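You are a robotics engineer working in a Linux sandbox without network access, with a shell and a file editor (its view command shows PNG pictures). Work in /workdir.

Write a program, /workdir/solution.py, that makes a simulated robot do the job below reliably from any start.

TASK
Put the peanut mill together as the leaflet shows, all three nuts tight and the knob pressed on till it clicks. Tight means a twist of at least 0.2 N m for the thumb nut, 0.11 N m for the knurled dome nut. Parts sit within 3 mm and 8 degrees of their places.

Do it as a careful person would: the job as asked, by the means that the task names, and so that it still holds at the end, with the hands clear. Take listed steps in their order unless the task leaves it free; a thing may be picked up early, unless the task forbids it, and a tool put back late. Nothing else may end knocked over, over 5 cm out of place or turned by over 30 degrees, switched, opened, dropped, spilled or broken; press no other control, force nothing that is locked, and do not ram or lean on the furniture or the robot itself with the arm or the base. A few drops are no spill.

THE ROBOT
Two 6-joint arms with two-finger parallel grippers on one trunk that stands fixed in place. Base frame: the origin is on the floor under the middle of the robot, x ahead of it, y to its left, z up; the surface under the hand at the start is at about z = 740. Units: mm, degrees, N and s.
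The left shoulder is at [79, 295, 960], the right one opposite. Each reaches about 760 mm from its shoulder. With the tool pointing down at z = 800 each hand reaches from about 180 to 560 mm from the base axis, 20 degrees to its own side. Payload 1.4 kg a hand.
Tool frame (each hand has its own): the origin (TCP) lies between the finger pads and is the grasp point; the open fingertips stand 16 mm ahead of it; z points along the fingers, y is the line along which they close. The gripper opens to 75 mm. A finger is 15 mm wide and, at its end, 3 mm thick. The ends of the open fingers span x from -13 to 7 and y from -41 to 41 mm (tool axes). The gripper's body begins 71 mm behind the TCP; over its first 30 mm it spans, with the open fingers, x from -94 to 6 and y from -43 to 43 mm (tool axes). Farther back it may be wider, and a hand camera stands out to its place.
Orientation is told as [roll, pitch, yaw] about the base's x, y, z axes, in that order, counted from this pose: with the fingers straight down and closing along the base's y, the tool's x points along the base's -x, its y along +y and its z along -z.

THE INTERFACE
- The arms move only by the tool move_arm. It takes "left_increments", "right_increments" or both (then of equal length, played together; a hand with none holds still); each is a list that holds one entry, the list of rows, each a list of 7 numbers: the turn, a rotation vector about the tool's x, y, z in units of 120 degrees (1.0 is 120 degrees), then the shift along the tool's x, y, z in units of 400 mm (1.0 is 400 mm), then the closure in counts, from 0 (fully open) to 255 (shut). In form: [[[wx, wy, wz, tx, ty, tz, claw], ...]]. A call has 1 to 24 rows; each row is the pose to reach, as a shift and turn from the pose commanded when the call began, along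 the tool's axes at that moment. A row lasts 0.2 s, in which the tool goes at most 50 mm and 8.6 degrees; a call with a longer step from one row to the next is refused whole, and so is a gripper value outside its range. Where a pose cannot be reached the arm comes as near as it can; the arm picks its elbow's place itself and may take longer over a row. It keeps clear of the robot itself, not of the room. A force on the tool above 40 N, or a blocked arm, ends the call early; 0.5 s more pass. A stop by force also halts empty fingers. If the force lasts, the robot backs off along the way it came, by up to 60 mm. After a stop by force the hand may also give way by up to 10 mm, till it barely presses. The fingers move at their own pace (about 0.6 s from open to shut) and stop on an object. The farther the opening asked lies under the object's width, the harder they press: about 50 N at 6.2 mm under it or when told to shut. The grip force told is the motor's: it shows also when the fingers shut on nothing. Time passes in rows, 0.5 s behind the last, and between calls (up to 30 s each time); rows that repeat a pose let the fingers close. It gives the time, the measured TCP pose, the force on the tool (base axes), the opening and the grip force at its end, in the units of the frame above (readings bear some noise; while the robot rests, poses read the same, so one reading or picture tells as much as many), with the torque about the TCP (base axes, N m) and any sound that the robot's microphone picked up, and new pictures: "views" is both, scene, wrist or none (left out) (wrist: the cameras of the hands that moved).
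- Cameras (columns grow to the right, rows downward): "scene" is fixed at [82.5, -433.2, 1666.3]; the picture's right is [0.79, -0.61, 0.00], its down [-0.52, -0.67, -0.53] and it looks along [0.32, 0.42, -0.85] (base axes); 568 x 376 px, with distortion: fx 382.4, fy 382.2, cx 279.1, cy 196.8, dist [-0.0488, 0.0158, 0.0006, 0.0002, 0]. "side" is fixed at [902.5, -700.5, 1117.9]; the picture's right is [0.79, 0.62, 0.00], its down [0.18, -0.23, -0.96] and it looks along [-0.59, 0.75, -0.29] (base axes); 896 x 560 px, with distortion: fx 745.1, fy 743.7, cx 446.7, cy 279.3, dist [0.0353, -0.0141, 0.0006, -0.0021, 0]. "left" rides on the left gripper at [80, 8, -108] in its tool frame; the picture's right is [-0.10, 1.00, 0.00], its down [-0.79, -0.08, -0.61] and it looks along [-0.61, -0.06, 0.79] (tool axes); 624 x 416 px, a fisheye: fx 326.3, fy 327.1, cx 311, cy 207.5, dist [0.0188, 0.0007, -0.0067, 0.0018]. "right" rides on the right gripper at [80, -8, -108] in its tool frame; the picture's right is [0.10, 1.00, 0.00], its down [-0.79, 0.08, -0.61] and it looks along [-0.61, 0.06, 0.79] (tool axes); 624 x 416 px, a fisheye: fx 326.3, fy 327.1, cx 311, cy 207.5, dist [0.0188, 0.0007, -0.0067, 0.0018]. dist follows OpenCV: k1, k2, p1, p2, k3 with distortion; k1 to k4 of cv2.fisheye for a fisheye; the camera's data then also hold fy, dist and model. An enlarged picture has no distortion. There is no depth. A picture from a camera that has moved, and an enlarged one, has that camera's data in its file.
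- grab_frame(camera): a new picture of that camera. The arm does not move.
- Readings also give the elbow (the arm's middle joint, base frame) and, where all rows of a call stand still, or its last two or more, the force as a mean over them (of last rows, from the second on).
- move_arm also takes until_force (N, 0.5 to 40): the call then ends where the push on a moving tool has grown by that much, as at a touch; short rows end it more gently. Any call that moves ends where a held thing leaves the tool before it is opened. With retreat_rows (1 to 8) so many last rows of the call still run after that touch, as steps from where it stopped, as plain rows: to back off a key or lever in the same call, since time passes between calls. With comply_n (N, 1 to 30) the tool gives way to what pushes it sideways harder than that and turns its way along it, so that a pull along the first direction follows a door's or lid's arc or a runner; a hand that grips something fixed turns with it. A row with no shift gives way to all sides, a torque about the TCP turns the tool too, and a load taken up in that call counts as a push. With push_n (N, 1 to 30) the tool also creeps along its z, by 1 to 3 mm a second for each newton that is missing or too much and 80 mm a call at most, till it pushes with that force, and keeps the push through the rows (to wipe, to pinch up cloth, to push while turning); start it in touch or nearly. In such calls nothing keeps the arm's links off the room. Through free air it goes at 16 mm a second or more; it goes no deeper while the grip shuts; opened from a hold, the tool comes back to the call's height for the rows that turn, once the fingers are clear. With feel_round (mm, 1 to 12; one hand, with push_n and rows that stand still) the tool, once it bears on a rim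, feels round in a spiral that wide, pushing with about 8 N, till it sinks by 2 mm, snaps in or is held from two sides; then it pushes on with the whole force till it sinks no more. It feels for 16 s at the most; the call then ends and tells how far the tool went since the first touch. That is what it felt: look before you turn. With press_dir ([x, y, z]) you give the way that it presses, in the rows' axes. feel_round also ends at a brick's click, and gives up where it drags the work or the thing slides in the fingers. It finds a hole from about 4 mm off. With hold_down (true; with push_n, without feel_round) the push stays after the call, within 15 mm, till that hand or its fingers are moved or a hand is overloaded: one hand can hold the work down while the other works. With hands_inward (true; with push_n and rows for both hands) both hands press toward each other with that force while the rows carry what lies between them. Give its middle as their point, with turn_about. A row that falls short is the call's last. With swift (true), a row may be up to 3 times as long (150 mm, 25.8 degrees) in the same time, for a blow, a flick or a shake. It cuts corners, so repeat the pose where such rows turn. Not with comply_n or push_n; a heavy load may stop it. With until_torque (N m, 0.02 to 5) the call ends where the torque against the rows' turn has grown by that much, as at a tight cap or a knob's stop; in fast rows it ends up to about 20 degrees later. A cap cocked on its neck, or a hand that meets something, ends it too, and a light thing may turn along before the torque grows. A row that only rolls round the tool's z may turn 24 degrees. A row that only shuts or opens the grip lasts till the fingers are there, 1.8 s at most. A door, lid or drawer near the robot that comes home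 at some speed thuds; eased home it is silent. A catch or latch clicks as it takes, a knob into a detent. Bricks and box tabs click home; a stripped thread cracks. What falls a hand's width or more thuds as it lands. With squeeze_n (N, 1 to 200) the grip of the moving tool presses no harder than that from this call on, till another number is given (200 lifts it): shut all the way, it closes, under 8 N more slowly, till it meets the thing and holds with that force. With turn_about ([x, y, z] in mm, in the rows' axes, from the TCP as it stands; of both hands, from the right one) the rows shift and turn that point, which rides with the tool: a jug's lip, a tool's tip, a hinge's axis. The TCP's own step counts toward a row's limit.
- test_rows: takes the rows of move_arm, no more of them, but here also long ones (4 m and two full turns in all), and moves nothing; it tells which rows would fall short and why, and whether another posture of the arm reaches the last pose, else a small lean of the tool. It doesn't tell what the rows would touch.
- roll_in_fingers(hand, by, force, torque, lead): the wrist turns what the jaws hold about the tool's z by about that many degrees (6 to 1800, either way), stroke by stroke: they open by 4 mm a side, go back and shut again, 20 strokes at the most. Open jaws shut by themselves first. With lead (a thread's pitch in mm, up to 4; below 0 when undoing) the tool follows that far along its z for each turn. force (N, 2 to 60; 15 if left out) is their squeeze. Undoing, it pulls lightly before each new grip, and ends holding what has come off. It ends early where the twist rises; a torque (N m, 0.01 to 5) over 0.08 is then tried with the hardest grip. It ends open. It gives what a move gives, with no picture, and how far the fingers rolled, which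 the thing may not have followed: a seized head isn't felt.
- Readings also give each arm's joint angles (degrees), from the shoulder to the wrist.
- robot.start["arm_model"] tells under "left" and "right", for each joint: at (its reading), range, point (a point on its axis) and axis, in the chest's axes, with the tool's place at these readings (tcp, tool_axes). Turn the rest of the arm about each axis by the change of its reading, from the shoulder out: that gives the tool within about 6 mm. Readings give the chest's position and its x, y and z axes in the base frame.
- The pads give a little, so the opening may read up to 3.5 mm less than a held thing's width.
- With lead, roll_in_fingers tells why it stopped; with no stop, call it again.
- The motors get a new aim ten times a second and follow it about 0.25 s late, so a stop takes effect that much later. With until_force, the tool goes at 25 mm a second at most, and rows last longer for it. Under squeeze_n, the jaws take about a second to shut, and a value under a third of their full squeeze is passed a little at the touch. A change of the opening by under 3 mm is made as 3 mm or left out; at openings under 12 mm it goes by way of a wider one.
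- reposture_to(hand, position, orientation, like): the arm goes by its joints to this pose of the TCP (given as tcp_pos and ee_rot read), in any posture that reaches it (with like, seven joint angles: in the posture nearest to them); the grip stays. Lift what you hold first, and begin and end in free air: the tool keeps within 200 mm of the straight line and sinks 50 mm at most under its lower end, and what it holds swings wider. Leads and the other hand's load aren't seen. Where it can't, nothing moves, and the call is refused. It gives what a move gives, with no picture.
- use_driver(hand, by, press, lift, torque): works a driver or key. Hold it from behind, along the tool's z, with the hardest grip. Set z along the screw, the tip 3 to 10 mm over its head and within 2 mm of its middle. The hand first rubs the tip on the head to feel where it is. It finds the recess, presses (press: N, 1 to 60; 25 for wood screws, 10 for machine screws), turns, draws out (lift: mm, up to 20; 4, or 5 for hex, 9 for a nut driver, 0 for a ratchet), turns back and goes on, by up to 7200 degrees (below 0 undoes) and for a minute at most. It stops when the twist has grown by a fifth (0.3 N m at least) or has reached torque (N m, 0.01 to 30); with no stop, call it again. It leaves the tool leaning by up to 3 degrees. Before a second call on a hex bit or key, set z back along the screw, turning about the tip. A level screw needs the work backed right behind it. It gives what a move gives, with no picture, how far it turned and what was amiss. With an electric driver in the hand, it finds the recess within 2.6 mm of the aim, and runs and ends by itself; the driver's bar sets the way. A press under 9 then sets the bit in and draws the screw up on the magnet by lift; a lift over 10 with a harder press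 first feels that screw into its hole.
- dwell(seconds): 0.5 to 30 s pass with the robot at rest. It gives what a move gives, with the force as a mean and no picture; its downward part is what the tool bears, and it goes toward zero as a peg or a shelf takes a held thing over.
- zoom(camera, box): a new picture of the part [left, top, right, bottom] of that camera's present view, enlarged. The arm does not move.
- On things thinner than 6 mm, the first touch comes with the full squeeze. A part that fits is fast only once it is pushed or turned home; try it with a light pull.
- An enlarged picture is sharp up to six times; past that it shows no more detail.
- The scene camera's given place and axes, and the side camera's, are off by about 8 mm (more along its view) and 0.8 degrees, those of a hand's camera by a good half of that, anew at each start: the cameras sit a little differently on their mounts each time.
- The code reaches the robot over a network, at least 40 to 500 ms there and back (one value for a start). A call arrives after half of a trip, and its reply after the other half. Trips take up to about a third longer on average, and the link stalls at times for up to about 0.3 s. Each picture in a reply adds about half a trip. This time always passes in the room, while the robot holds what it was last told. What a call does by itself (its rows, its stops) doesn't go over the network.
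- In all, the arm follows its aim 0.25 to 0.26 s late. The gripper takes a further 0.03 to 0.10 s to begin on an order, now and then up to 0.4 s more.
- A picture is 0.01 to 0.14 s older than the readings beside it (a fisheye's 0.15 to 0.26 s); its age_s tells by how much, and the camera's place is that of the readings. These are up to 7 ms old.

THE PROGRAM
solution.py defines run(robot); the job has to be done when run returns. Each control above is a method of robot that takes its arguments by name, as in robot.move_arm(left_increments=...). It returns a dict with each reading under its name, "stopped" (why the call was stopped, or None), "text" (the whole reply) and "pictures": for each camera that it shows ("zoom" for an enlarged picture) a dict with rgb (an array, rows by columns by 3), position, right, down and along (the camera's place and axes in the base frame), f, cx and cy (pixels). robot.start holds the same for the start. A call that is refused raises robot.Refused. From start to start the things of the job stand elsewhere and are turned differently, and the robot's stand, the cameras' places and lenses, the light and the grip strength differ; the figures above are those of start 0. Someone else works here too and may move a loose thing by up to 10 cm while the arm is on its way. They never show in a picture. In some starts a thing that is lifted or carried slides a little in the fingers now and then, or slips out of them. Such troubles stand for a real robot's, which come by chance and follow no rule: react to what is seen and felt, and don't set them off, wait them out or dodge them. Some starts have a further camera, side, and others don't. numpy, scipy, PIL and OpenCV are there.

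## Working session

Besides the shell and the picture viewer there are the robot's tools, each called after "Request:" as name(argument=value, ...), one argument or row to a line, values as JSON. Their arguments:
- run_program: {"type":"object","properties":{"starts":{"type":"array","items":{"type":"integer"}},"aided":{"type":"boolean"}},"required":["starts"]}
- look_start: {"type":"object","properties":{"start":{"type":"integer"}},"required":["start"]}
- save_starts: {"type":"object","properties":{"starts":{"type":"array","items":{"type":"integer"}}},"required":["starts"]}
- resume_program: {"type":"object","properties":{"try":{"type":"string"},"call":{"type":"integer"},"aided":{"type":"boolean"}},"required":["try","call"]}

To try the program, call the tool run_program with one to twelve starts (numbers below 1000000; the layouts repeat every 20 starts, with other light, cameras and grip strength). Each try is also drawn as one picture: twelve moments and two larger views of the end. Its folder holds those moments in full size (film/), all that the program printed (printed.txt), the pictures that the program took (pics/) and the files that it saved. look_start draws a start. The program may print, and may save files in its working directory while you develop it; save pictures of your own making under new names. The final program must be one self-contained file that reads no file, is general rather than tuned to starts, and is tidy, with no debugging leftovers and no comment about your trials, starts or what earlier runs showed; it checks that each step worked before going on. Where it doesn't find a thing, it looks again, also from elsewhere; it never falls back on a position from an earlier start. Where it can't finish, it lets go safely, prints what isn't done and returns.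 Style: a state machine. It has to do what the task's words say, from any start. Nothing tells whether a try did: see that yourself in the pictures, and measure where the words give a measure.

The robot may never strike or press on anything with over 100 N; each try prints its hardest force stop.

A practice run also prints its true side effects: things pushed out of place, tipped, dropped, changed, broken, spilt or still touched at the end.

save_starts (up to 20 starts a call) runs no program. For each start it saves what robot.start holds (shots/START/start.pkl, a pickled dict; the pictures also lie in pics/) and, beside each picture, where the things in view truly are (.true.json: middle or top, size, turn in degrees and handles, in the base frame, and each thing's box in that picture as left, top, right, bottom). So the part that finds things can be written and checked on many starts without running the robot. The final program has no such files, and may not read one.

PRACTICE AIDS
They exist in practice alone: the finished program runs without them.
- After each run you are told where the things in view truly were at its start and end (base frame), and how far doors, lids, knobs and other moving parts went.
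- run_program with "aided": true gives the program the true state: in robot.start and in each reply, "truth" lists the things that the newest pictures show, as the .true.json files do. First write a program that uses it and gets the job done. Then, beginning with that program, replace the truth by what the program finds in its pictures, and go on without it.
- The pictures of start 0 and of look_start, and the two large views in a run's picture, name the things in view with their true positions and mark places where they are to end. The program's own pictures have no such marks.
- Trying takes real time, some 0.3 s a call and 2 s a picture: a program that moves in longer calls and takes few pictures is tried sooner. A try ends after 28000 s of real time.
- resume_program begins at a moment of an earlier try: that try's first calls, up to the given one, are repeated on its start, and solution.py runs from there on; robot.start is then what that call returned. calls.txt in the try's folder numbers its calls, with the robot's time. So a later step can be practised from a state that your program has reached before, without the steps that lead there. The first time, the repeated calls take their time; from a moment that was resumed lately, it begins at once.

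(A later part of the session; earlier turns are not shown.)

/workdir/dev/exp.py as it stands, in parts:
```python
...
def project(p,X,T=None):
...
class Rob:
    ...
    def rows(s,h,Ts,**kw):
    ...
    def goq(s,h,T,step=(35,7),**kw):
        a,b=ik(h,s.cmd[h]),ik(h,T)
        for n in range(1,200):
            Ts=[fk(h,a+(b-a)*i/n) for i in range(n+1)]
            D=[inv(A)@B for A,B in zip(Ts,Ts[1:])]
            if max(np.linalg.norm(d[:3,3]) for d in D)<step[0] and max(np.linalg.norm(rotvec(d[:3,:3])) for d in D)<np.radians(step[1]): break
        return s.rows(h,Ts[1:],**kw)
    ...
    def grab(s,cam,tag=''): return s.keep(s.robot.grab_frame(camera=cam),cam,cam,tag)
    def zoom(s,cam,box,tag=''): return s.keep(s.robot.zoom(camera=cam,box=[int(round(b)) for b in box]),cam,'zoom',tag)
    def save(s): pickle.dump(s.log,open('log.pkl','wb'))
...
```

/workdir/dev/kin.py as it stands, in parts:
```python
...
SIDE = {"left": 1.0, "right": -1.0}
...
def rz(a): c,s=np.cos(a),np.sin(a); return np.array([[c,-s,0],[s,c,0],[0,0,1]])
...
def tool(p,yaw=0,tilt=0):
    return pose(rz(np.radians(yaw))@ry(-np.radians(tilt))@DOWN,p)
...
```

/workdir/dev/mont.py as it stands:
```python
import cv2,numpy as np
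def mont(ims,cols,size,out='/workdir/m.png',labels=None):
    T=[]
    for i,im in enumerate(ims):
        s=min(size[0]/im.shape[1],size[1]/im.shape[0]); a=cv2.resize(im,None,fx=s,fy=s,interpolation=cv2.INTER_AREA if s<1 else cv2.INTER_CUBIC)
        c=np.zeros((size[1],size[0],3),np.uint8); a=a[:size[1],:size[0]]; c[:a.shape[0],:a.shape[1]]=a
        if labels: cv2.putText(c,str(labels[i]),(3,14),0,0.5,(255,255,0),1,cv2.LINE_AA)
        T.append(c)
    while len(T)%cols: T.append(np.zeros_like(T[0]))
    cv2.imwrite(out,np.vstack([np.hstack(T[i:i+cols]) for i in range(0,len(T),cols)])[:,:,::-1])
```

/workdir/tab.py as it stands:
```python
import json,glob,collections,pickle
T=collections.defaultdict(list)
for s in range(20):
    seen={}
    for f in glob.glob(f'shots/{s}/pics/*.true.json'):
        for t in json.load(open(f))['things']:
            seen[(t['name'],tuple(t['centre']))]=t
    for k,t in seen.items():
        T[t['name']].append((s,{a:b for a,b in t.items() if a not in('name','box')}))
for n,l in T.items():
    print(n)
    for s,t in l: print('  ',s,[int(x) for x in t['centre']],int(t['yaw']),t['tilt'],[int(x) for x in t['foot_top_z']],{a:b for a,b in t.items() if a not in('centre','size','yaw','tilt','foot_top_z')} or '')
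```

View /workdir/m.png

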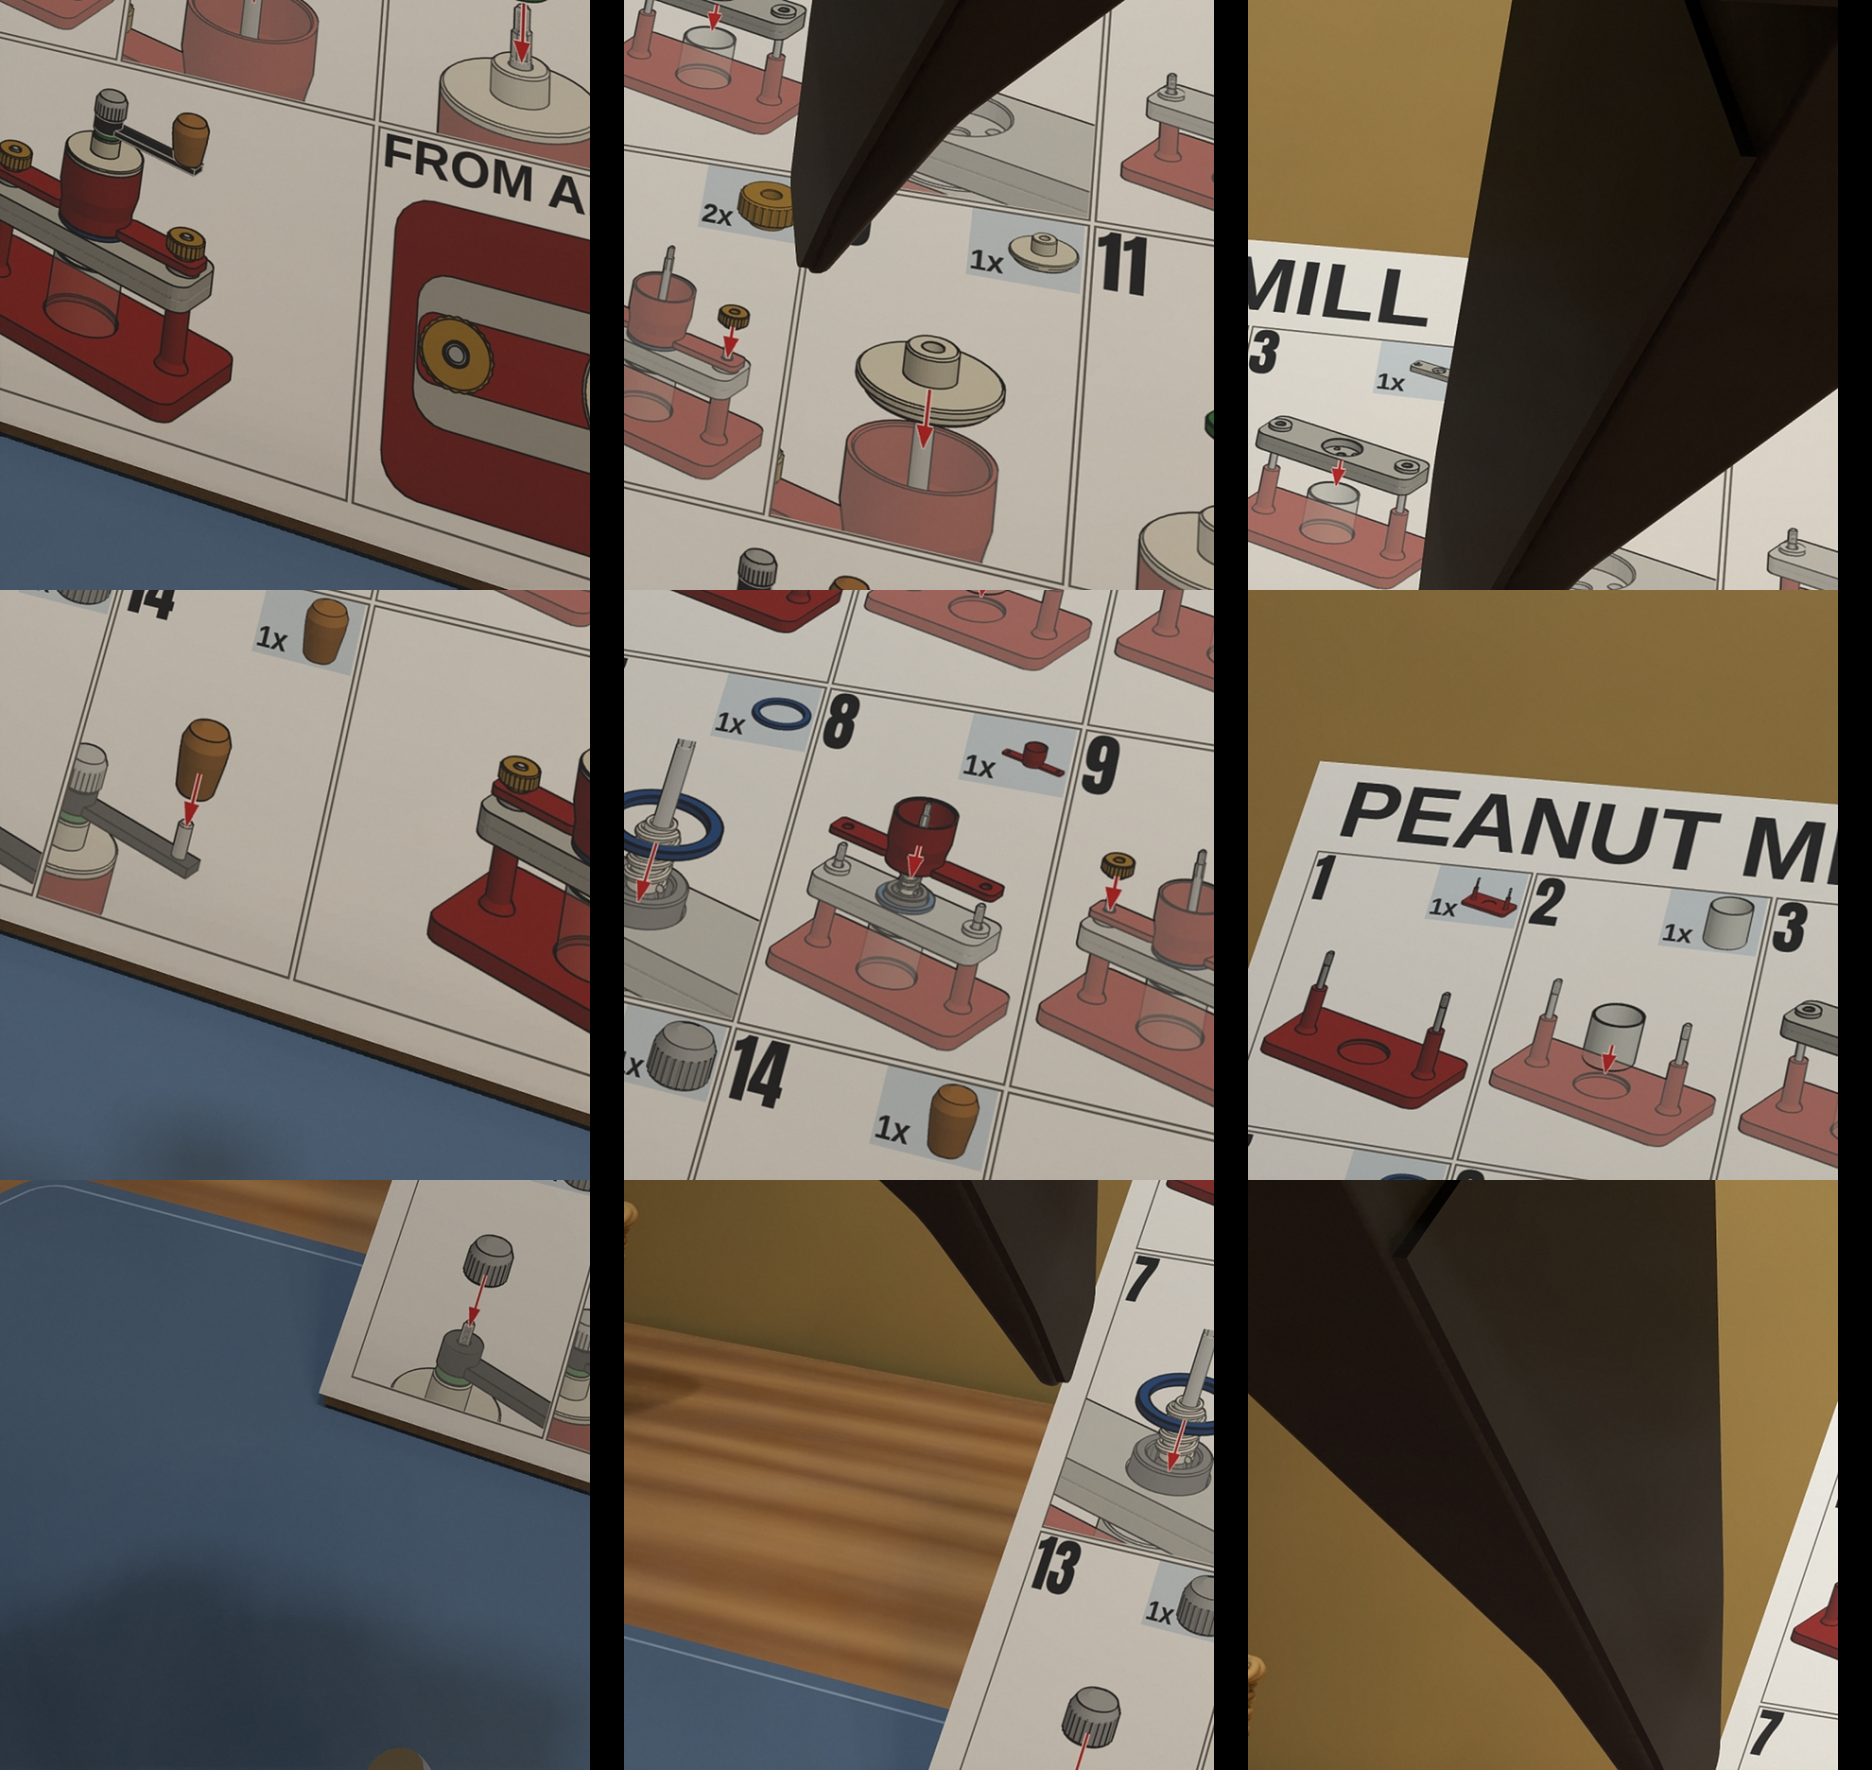

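View /workdir/m2.png

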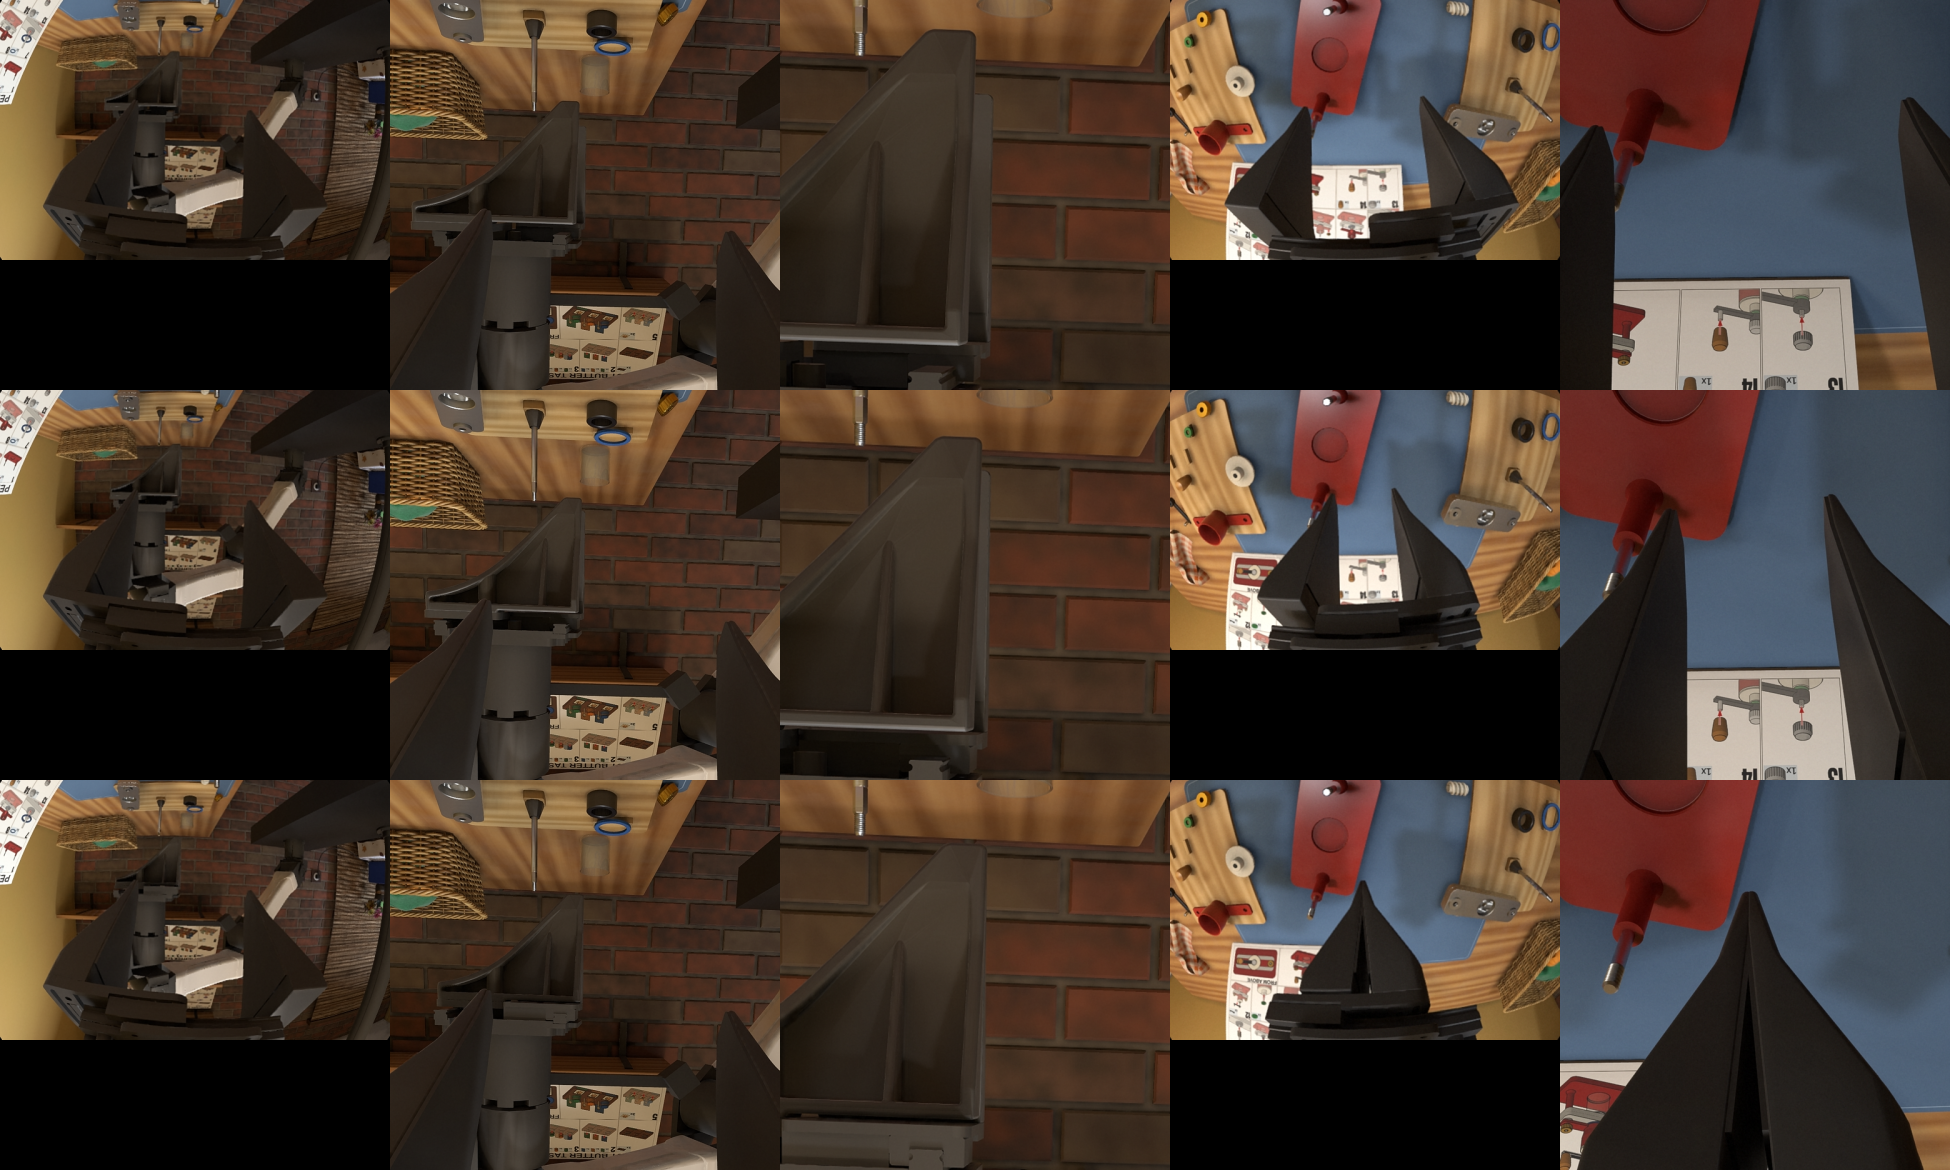

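```bash
cd /workdir
cat > solution.py <<'E'
import sys; sys.path.insert(0,'/workdir/dev')
from exp import *
def run(robot):
    R=Rob(robot); t0=time.time()
    for h in SIDE:
        s=SIDE[h]
        for x,y,z,t in ((310,430,990,4),(310,170,990,4),(450,170,1000,20),(450,430,1000,20)):
            R.goq(h,tool((x,s*y,z),0,t)); R.r=robot.dwell(seconds=0.5)
            R.grab(h,'survey'); R.zoom(h,[90,0,330,215],'survey'); R.zoom(h,[294,0,534,215],'survey')
            if x==310 and y==170: R.zoom(h,[196,130,428,260],'fingers')
        R.goq(h,tool((200,s*560,1000),s*60,10))
    f=R.grab('scene','scene')
    for y in (-380,0,320):
        u=project(f,[[x,y+d,750] for x in (290,760) for d in (-230,230)])
        R.zoom('scene',np.clip([*u.min(0),*u.max(0)],0,[568,376]*2),'scene')
    h='right'; T=tool((480,0,930),35,35); R.goq(h,T)
    for ax in range(2):
        for d in [0.4]*6+[-0.4]*9:
            T=T.copy(); T[:3,3]+=d*rz(np.radians(35))[:,ax]; R.rows(h,[T])
    R.save(); print(round(t0%10000),round(time.time()-t0))
E
```

```text
(no output)
```

Request:
run_program(
  starts=[0,2,3,7,10,14],
  aided=true,
)

```text
start 0: the program ran to its end; ended at 81 s after 80 calls; force stops 0; side effects: none; picture: runs/007_start0/film.png
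truly, at the start (base frame, mm): mill stand middle [440.0, -6.0, 798.0], turned 48.0 degrees; catch cup middle [404.0, 483.0, 767.0], turned -3.0 degrees; mill deck middle [560.0, 325.0, 761.0], turned -90.0 degrees; burr ring middle [475.0, 253.0, 759.0], turned -90.0 degrees; burr shaft middle [480.0, 320.0, 809.0], turned -90.0 degrees; feed auger middle [338.0, 299.0, 764.0], turned -79.0 degrees; seal ring middle [375.0, 387.0, 760.0], turned -90.0 degrees; mill hopper middle [557.0, -314.0, 774.0], turned 66.0 degrees; hopper lid middle [439.0, -218.0, 761.0], turned -88.0 degrees; crank spacer middle [331.0, -261.0, 760.0], turned -88.0 degrees; mill crank middle [384.0, -399.0, 752.0], turned -2.0 degrees; thumb nut middle [431.0, 325.0, 756.0], turned -33.0 degrees; thumb nut middle [334.0, -163.0, 752.0], turned 99.0 degrees; knurled dome nut middle [432.0, -338.0, 758.0], turned 89.0 degrees; crank knob middle [408.0, -290.0, 768.0], turned -97.0 degrees; burr board middle [460.0, 325.0, 749.0], turned -90.0 degrees
truly, at the end (base frame, mm): mill stand middle [440.0, -6.0, 798.0], turned 48.0 degrees; catch cup middle [404.0, 483.0, 767.0], turned -3.0 degrees; mill deck middle [560.0, 325.0, 761.0], turned -90.0 degrees; burr ring middle [475.0, 253.0, 759.0], turned -90.0 degrees; burr shaft middle [480.0, 320.0, 809.0], turned -90.0 degrees; feed auger middle [338.0, 299.0, 764.0], turned -79.0 degrees; seal ring middle [375.0, 387.0, 760.0], turned -90.0 degrees; mill hopper middle [557.0, -314.0, 774.0], turned 66.0 degrees; hopper lid middle [439.0, -218.0, 761.0], turned -88.0 degrees; crank spacer middle [331.0, -261.0, 760.0], turned -88.0 degrees; mill crank middle [384.0, -399.0, 752.0], turned -2.0 degrees; thumb nut middle [431.0, 325.0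, 756.0], turned -33.0 degrees; thumb nut middle [334.0, -163.0, 752.0], turned 99.0 degrees; knurled dome nut middle [432.0, -338.0, 758.0], turned 89.0 degrees; crank knob middle [408.0, -290.0, 768.0], turned -97.0 degrees; peanut mill leaflet middle [766.0, -55.0, 873.0], turned -97.0 degrees
6886 131

start 2: the program ran to its end; ended at 69 s after 80 calls; force stops 0; side effects: none; picture: runs/007_start2/film.png
truly, at the start (base frame, mm): mill stand middle [587.0, -16.0, 798.0], turned -97.0 degrees; catch cup middle [526.0, 450.0, 767.0], turned 56.0 degrees; mill deck middle [726.0, 266.0, 761.0], turned 108.0 degrees; burr ring middle [459.0, 268.0, 756.0], turned 149.0 degrees; burr shaft middle [630.0, 270.0, 809.0], turned -90.0 degrees; feed auger middle [568.0, 133.0, 750.0], turned 5.0 degrees; seal ring middle [525.0, 337.0, 760.0], turned -90.0 degrees; mill hopper middle [749.0, -388.0, 774.0], turned -55.0 degrees; hopper lid middle [601.0, -238.0, 761.0], turned -26.0 degrees; crank spacer middle [505.0, -305.0, 760.0], turned -90.0 degrees; mill crank middle [508.0, -453.0, 758.0], turned -125.0 degrees; thumb nut middle [575.0, 257.0, 756.0], turned -176.0 degrees; thumb nut middle [494.0, -241.0, 756.0], turned -45.0 degrees; knurled dome nut middle [619.0, -448.0, 753.0], turned 10.0 degrees; crank knob middle [555.0, -379.0, 768.0], turned 77.0 degrees; crank board middle [610.0, -325.0, 749.0], turned -90.0 degrees
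truly, at the end (base frame, mm): mill stand middle [587.0, -16.0, 798.0], turned -97.0 degrees; catch cup middle [526.0, 450.0, 767.0], turned 56.0 degrees; mill deck middle [726.0, 266.0, 761.0], turned 108.0 degrees; burr ring middle [459.0, 268.0, 756.0], turned 149.0 degrees; burr shaft middle [630.0, 270.0, 809.0], turned -90.0 degrees; feed auger middle [568.0, 133.0, 750.0], turned 5.0 degrees; seal ring middle [525.0, 337.0, 760.0], turned -90.0 degrees; mill hopper middle [749.0, -388.0, 774.0], turned -55.0 degrees; hopper lid middle [601.0, -238.0, 761.0], turned -26.0 degrees; crank spacer middle [505.0, -305.0, 760.0], turned -90.0 degrees; mill crank middle [508.0, -453.0, 758.0], turned -125.0 degrees; thumb nut middle [575.0, 257.0, 756.0], turned -176.0 degrees; thumb nut middle [494.0, -241.0, 756.0], turned -45.0 degrees; knurled dome nut middle [619.0, -448.0, 753.0], turned 10.0 degrees; crank knob middle [555.0, -379.0, 768.0], turned 77.0 degrees; burr board middle [610.0, 275.0, 749.0], turned -90.0 degrees
6939 113

start 3: the program ran to its end; ended at 61 s after 80 calls; force stops 0; side effects: none; picture: runs/007_start3/film.png
truly, at the start (base frame, mm): mill stand middle [430.0, -149.0, 798.0], turned 85.0 degrees; catch cup middle [451.0, 257.0, 776.0], turned -90.0 degrees; mill deck middle [560.0, 175.0, 761.0], turned -90.0 degrees; burr ring middle [489.0, 80.0, 759.0], turned 5.0 degrees; burr shaft middle [480.0, 170.0, 809.0], turned -90.0 degrees; feed auger middle [289.0, 257.0, 750.0], turned 94.0 degrees; seal ring middle [375.0, 237.0, 760.0], turned -90.0 degrees; mill hopper middle [557.0, -425.0, 774.0], turned -90.0 degrees; hopper lid middle [465.0, -365.0, 761.0], turned -90.0 degrees; crank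 spacer middle [355.0, -405.0, 760.0], turned -90.0 degrees; mill crank middle [382.0, -475.0, 766.0], turned -23.0 degrees; thumb nut middle [417.0, 92.0, 756.0], turned 138.0 degrees; thumb nut middle [338.0, -317.0, 756.0], turned -62.0 degrees; knurled dome nut middle [408.0, -619.0, 749.0], turned -114.0 degrees; crank knob middle [570.0, -609.0, 759.0], turned -138.0 degrees; burr board middle [460.0, 175.0, 749.0], turned -90.0 degrees
truly, at the end (base frame, mm): mill stand middle [430.0, -149.0, 798.0], turned 85.0 degrees; catch cup middle [451.0, 257.0, 776.0], turned -90.0 degrees; mill deck middle [560.0, 175.0, 761.0], turned -90.0 degrees; burr ring middle [489.0, 80.0, 759.0], turned 5.0 degrees; burr shaft middle [480.0, 170.0, 809.0], turned -90.0 degrees; feed auger middle [289.0, 257.0, 750.0], turned 94.0 degrees; seal ring middle [375.0, 237.0, 760.0], turned -90.0 degrees; mill hopper middle [557.0, -425.0, 774.0], turned -90.0 degrees; hopper lid middle [465.0, -365.0, 761.0], turned -90.0 degrees; crank spacer middle [355.0, -405.0, 760.0], turned -90.0 degrees; mill crank middle [382.0, -475.0, 766.0], turned -23.0 degrees; thumb nut middle [417.0, 92.0, 756.0], turned 138.0 degrees; thumb nut middle [338.0, -317.0, 756.0], turned -62.0 degrees; knurled dome nut middle [408.0, -619.0, 749.0], turned -114.0 degrees; crank knob middle [570.0, -609.0, 759.0], turned -138.0 degrees; burr board middle [460.0, 175.0, 749.0], turned -90.0 degrees
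STOP stopped in row 6 (left hand): the arm was blocked; the commanded pose is now the measured one
6886 117

start 7: the program ran to its end; ended at 79 s after 80 calls; force stops 0; side effects: none; picture: runs/007_start7/film.png
truly, at the start (base frame, mm): mill stand middle [530.0, -101.0, 798.0], turned 34.0 degrees; catch cup middle [419.0, 393.0, 767.0], turned 162.0 degrees; mill deck middle [602.0, 284.0, 761.0], turned 161.0 degrees; burr ring middle [312.0, 165.0, 757.0], turned -126.0 degrees; burr shaft middle [480.0, 220.0, 809.0], turned -90.0 degrees; feed auger middle [619.0, 200.0, 750.0], turned 92.0 degrees; seal ring middle [375.0, 287.0, 760.0], turned -90.0 degrees; mill hopper middle [578.0, -403.0, 774.0], turned -96.0 degrees; hopper lid middle [487.0, -340.0, 761.0], turned -81.0 degrees; crank spacer middle [355.0, -355.0, 760.0], turned -90.0 degrees; mill crank middle [400.0, -421.0, 769.0], turned -90.0 degrees; thumb nut middle [453.0, 161.0, 756.0], turned -133.0 degrees; thumb nut middle [310.0, -429.0, 750.0], turned 69.0 degrees; knurled dome nut middle [458.0, -494.0, 753.0], turned 31.0 degrees; crank knob middle [426.0, -552.0, 759.0], turned -121.0 degrees; crank board middle [460.0, -375.0, 749.0], turned -90.0 degrees
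truly, at the end (base frame, mm): mill stand middle [530.0, -101.0, 798.0], turned 34.0 degrees; catch cup middle [419.0, 393.0, 767.0], turned 162.0 degrees; mill deck middle [602.0, 284.0, 761.0], turned 161.0 degrees; burr ring middle [312.0, 165.0, 757.0], turned -126.0 degrees; burr shaft middle [480.0, 220.0, 809.0], turned -90.0 degrees; feed auger middle [619.0, 200.0, 750.0], turned 92.0 degrees; seal ring middle [375.0, 287.0, 760.0], turned -90.0 degrees; mill hopper middle [578.0, -403.0, 774.0], turned -96.0 degrees; hopper lid middle [487.0, -340.0, 761.0], turned -81.0 degrees; crank spacer middle [355.0, -355.0, 760.0], turned -90.0 degrees; mill crank middle [400.0, -421.0, 769.0], turned -90.0 degrees; thumb nut middle [453.0, 161.0, 756.0], turned -133.0 degrees; thumb nut middle [310.0, -429.0, 750.0], turned 69.0 degrees; knurled dome nut middle [458.0, -494.0, 753.0], turned 31.0 degrees; crank knob middle [426.0, -552.0, 759.0], turned -121.0 degrees; burr board middle [460.0, 225.0, 749.0], turned -90.0 degrees
STOP stopped in row 7 (left hand): the arm was blocked (forearm on something outside); the commanded pose is now the measured one
6940 119

start 10: the program ran to its end; ended at 72 s after 80 calls; force stops 0; side effects: none; picture: runs/007_start10/film.png
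truly, at the start (base frame, mm): mill stand middle [530.0, 18.0, 798.0], turned -59.0 degrees; catch cup middle [585.0, 411.0, 771.0], turned -85.0 degrees; mill deck middle [660.0, 275.0, 761.0], turned -90.0 degrees; burr ring middle [575.0, 203.0, 759.0], turned -90.0 degrees; burr shaft middle [580.0, 270.0, 809.0], turned -90.0 degrees; feed auger middle [392.0, 249.0, 750.0], turned 96.0 degrees; seal ring middle [475.0, 337.0, 760.0], turned -90.0 degrees; mill hopper middle [659.0, -425.0, 774.0], turned -109.0 degrees; hopper lid middle [542.0, -290.0, 761.0], turned -11.0 degrees; crank spacer middle [455.0, -290.0, 760.0], turned -105.0 degrees; mill crank middle [496.0, -443.0, 753.0], turned 162.0 degrees; thumb nut middle [513.0, 234.0, 756.0], turned 89.0 degrees; thumb nut middle [429.0, -355.0, 756.0], turned -44.0 degrees; knurled dome nut middle [545.0, -414.0, 758.0], turned -105.0 degrees; crank knob middle [533.0, -359.0, 768.0], turned 33.0 degrees; crank board middle [551.0, -338.0, 749.0], turned -105.0 degrees
truly, at the end (base frame, mm): mill stand middle [530.0, 18.0, 798.0], turned -59.0 degrees; catch cup middle [585.0, 411.0, 771.0], turned -85.0 degrees; mill deck middle [660.0, 275.0, 761.0], turned -90.0 degrees; burr ring middle [575.0, 203.0, 759.0], turned -90.0 degrees; burr shaft middle [580.0, 270.0, 809.0], turned -90.0 degrees; feed auger middle [392.0, 249.0, 750.0], turned 96.0 degrees; seal ring middle [475.0, 337.0, 760.0], turned -90.0 degrees; mill hopper middle [659.0, -425.0, 774.0], turned -109.0 degrees; hopper lid middle [542.0, -290.0, 761.0], turned -11.0 degrees; crank spacer middle [455.0, -290.0, 760.0], turned -105.0 degrees; mill crank middle [496.0, -443.0, 753.0], turned 162.0 degrees; thumb nut middle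 [513.0, 234.0, 756.0], turned 89.0 degrees; thumb nut middle [429.0, -355.0, 756.0], turned -44.0 degrees; knurled dome nut middle [545.0, -414.0, 758.0], turned -105.0 degrees; crank knob middle [533.0, -359.0, 768.0], turned 33.0 degrees; burr board middle [560.0, 275.0, 749.0], turned -90.0 degrees
STOP stopped in row 9 (left hand): the arm was blocked (forearm on something outside); the commanded pose is now the measured one
6886 132

start 14: the program ran to its end; ended at 75 s after 80 calls; force stops 0; side effects: none; picture: runs/007_start14/film.png
truly, at the start (base frame, mm): mill stand middle [474.0, -214.0, 798.0], turned 4.0 degrees; catch cup middle [445.0, 253.0, 776.0], turned 97.0 degrees; mill deck middle [562.0, 129.0, 761.0], turned 103.0 degrees; burr ring middle [475.0, 103.0, 759.0], turned -90.0 degrees; burr shaft middle [480.0, 170.0, 809.0], turned -90.0 degrees; feed auger middle [420.0, 74.0, 764.0], turned 11.0 degrees; seal ring middle [375.0, 237.0, 760.0], turned -90.0 degrees; mill hopper middle [557.0, -425.0, 774.0], turned -90.0 degrees; hopper lid middle [422.0, -340.0, 761.0], turned 170.0 degrees; crank spacer middle [355.0, -405.0, 760.0], turned -90.0 degrees; mill crank middle [474.0, -432.0, 760.0], turned 96.0 degrees; thumb nut middle [312.0, 248.0, 751.0], turned 53.0 degrees; thumb nut middle [311.0, -331.0, 751.0], turned -38.0 degrees; knurled dome nut middle [388.0, -590.0, 749.0], turned 160.0 degrees; crank knob middle [458.0, -510.0, 768.0], turned -102.0 degrees; crank board middle [460.0, -425.0, 749.0], turned -90.0 degrees
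truly, at the end (base frame, mm): mill stand middle [474.0, -214.0, 798.0], turned 4.0 degrees; catch cup middle [445.0, 253.0, 776.0], turned 97.0 degrees; mill deck middle [562.0, 129.0, 761.0], turned 103.0 degrees; burr ring middle [475.0, 103.0, 759.0], turned -90.0 degrees; burr shaft middle [480.0, 170.0, 809.0], turned -90.0 degrees; feed auger middle [420.0, 74.0, 764.0], turned 11.0 degrees; seal ring middle [375.0, 237.0, 760.0], turned -90.0 degrees; mill hopper middle [557.0, -425.0, 774.0], turned -90.0 degrees; hopper lid middle [422.0, -340.0, 761.0], turned 170.0 degrees; crank spacer middle [355.0, -405.0, 760.0], turned -90.0 degrees; mill crank middle [474.0, -432.0, 760.0], turned 96.0 degrees; thumb nut middle [312.0, 248.0, 751.0], turned 53.0 degrees; thumb nut middle [311.0, -331.0, 751.0], turned -38.0 degrees; knurled dome nut middle [388.0, -590.0, 749.0], turned 160.0 degrees; crank knob middle [458.0, -510.0, 768.0], turned -102.0 degrees; burr board middle [460.0, 175.0, 749.0], turned -90.0 degrees
STOP stopped in row 6 (left hand): the arm was blocked (forearm on something outside); the commanded pose is now the measured one
6886 132
```

```bash
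cd /workdir; python3 -c "
import sys; sys.path.insert(0,'dev')
from exp import *; from mont import *
for s in (3,7,10,14):
    L=pickle.load(open(f'runs/007_start{s}/log.pkl','rb'))
    for e in L:
        if e['kind']=='move' and e['r']['stopped']: print(s,e['r']['left_tcp_pos'],e['r']['left_joint angles'],e['r']['left_elbow'],e['r']['left_contact_force'])
for s in (0,2):
    L=pickle.load(open(f'runs/007_start{s}/log.pkl','rb'))
    M=[e for e in L if e['kind']=='move'][-31:]
    A=rz(np.radians(35)); p0=M[0]['cmd'][:3,3]
    C=np.array([(e['cmd'][:3,3]-p0)@A for e in M]); P=np.array([(e['r']['right_tcp_pos']-p0)@A for e in M])
    np.set_printoptions(precision=1,linewidth=200)
    print(C[:,0]);print(P[:,0]);print(C[:,1]);print(P[:,1]);print(P[:,2])
P=[p for p in L if p['kind']=='pic']
mont([p['rgb'] for p in P if 'dist' not in p],7,(280,255),'m.png')
ims=[pickle.load(open(f'shots/{s}/start.pkl','rb'))['pictures']['side']['rgb'] for s in (3,5,14,13)]
mont(ims,2,(700,440),'m2.png')
"
```

```text
3 [378.2, 477.6, 1001.6] [-29.1, 15.7, 0.0, 81.0, 67.8, 87.2, -11.0] [140.1, 345.1, 1214.0] [0.9, -0.1, -1.7]
7 [339.0, 514.1, 1001.9] [-37.3, 13.8, 0.0, 83.3, 68.4, 87.7, -9.3] [126.0, 350.0, 1216.0] [-2.6, -3.4, -1.9]
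10 [277.8, 537.9, 1005.2] [-47.4, 9.1, 0.0, 88.1, 70.1, 88.8, -5.4] [102.1, 346.0, 1221.0] [0.7, -1.2, -1.0]
14 [380.2, 474.6, 1002.7] [-28.4, 15.2, 0.0, 81.5, 67.2, 87.5, -10.8] [137.9, 342.0, 1215.0] [1.3, -1.4, 0.0]
[ 0.   0.4  0.8  1.2  1.6  2.   2.4  2.   1.6  1.2  0.8  0.4  0.  -0.4 -0.8 -1.2 -1.2 -1.2 -1.2 -1.2 -1.2 -1.2 -1.2 -1.2 -1.2 -1.2 -1.2 -1.2 -1.2 -1.2 -1.2]
[-0.1 -0.1 -0.1 -0.1  1.3  1.5  1.5  1.5  1.6  1.6  1.6  1.6  0.5  0.4  0.4 -0.9 -1.6 -1.4 -1.4 -1.1 -1.1 -1.  -1.  -0.9 -0.9 -1.  -0.9 -0.8 -0.7 -0.7 -0.8]
[ 0.  -0.  -0.  -0.  -0.  -0.   0.  -0.  -0.  -0.  -0.  -0.  -0.  -0.  -0.  -0.   0.4  0.8  1.2  1.6  2.   2.4  2.   1.6  1.2  0.8  0.4 -0.  -0.4 -0.8 -1.2]
[ 0.2 -0.4 -0.4 -0.4  0.2 -0.2 -0.1 -0.1 -0.4 -0.4 -0.4  0.1 -0.6 -0.5 -0.5 -1.6 -0.5  0.5  0.5  0.9  0.9  1.4  1.4  1.5  1.5  1.3  0.9  0.9  0.2 -0.8 -0.3]
[ 1.8  2.   2.   2.   2.3  2.7  2.7  2.7  2.8  2.7  2.7  2.7  1.4  1.2  1.2 -0.5 -2.  -1.7 -1.7 -1.7 -1.6 -1.1 -0.9 -0.8 -0.8 -0.6 -0.7 -0.6 -0.5 -0.3 -0.6]
[ 0.   0.4  0.8  1.2  1.6  2.   2.4  2.   1.6  1.2  0.8  0.4  0.  -0.4 -0.8 -1.2 -1.2 -1.2 -1.2 -1.2 -1.2 -1.2 -1.2 -1.2 -1.2 -1.2 -1.2 -1.2 -1.2 -1.2 -1.2]
[-2.7 -2.7 -1.  -1.  -0.6 -0.5  0.5  0.5  1.2  1.3  1.3  1.2  0.6 -0.9 -0.9 -1.8 -1.8 -1.8 -1.8 -1.9 -1.6 -1.6 -1.6 -1.6 -1.9 -1.7 -1.8 -1.9 -1.9 -1.8 -1.8]
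[ 0.  -0.  -0.  -0.  -0.  -0.   0.  -0.  -0.  -0.  -0.  -0.  -0.  -0.  -0.  -0.   0.4  0.8  1.2  1.6  2.   2.4  2.   1.6  1.2  0.8  0.4 -0.  -0.4 -0.8 -1.2]
[ 0.7  0.9  1.5 -0.  -0.1  1.2  0.6  0.6  0.6  0.8  1.8  1.1  0.7  0.9  0.9  0.4  0.4  0.4  1.   1.5  2.3  2.2  1.9  1.9  1.5 -0.3  0.5  0.5  0.5  0.2  0.2]
[-2.5 -2.2 -1.9 -2.9 -4.  -3.8 -3.5 -3.5 -4.  -3.6 -3.5 -3.9 -4.7 -6.9 -7.  -7.  -7.1 -7.1 -7.2 -7.1 -7.5 -7.6 -7.6 -7.6 -7.2 -7.2 -7.5 -7.5 -7.4 -7.4 -7.4]
```

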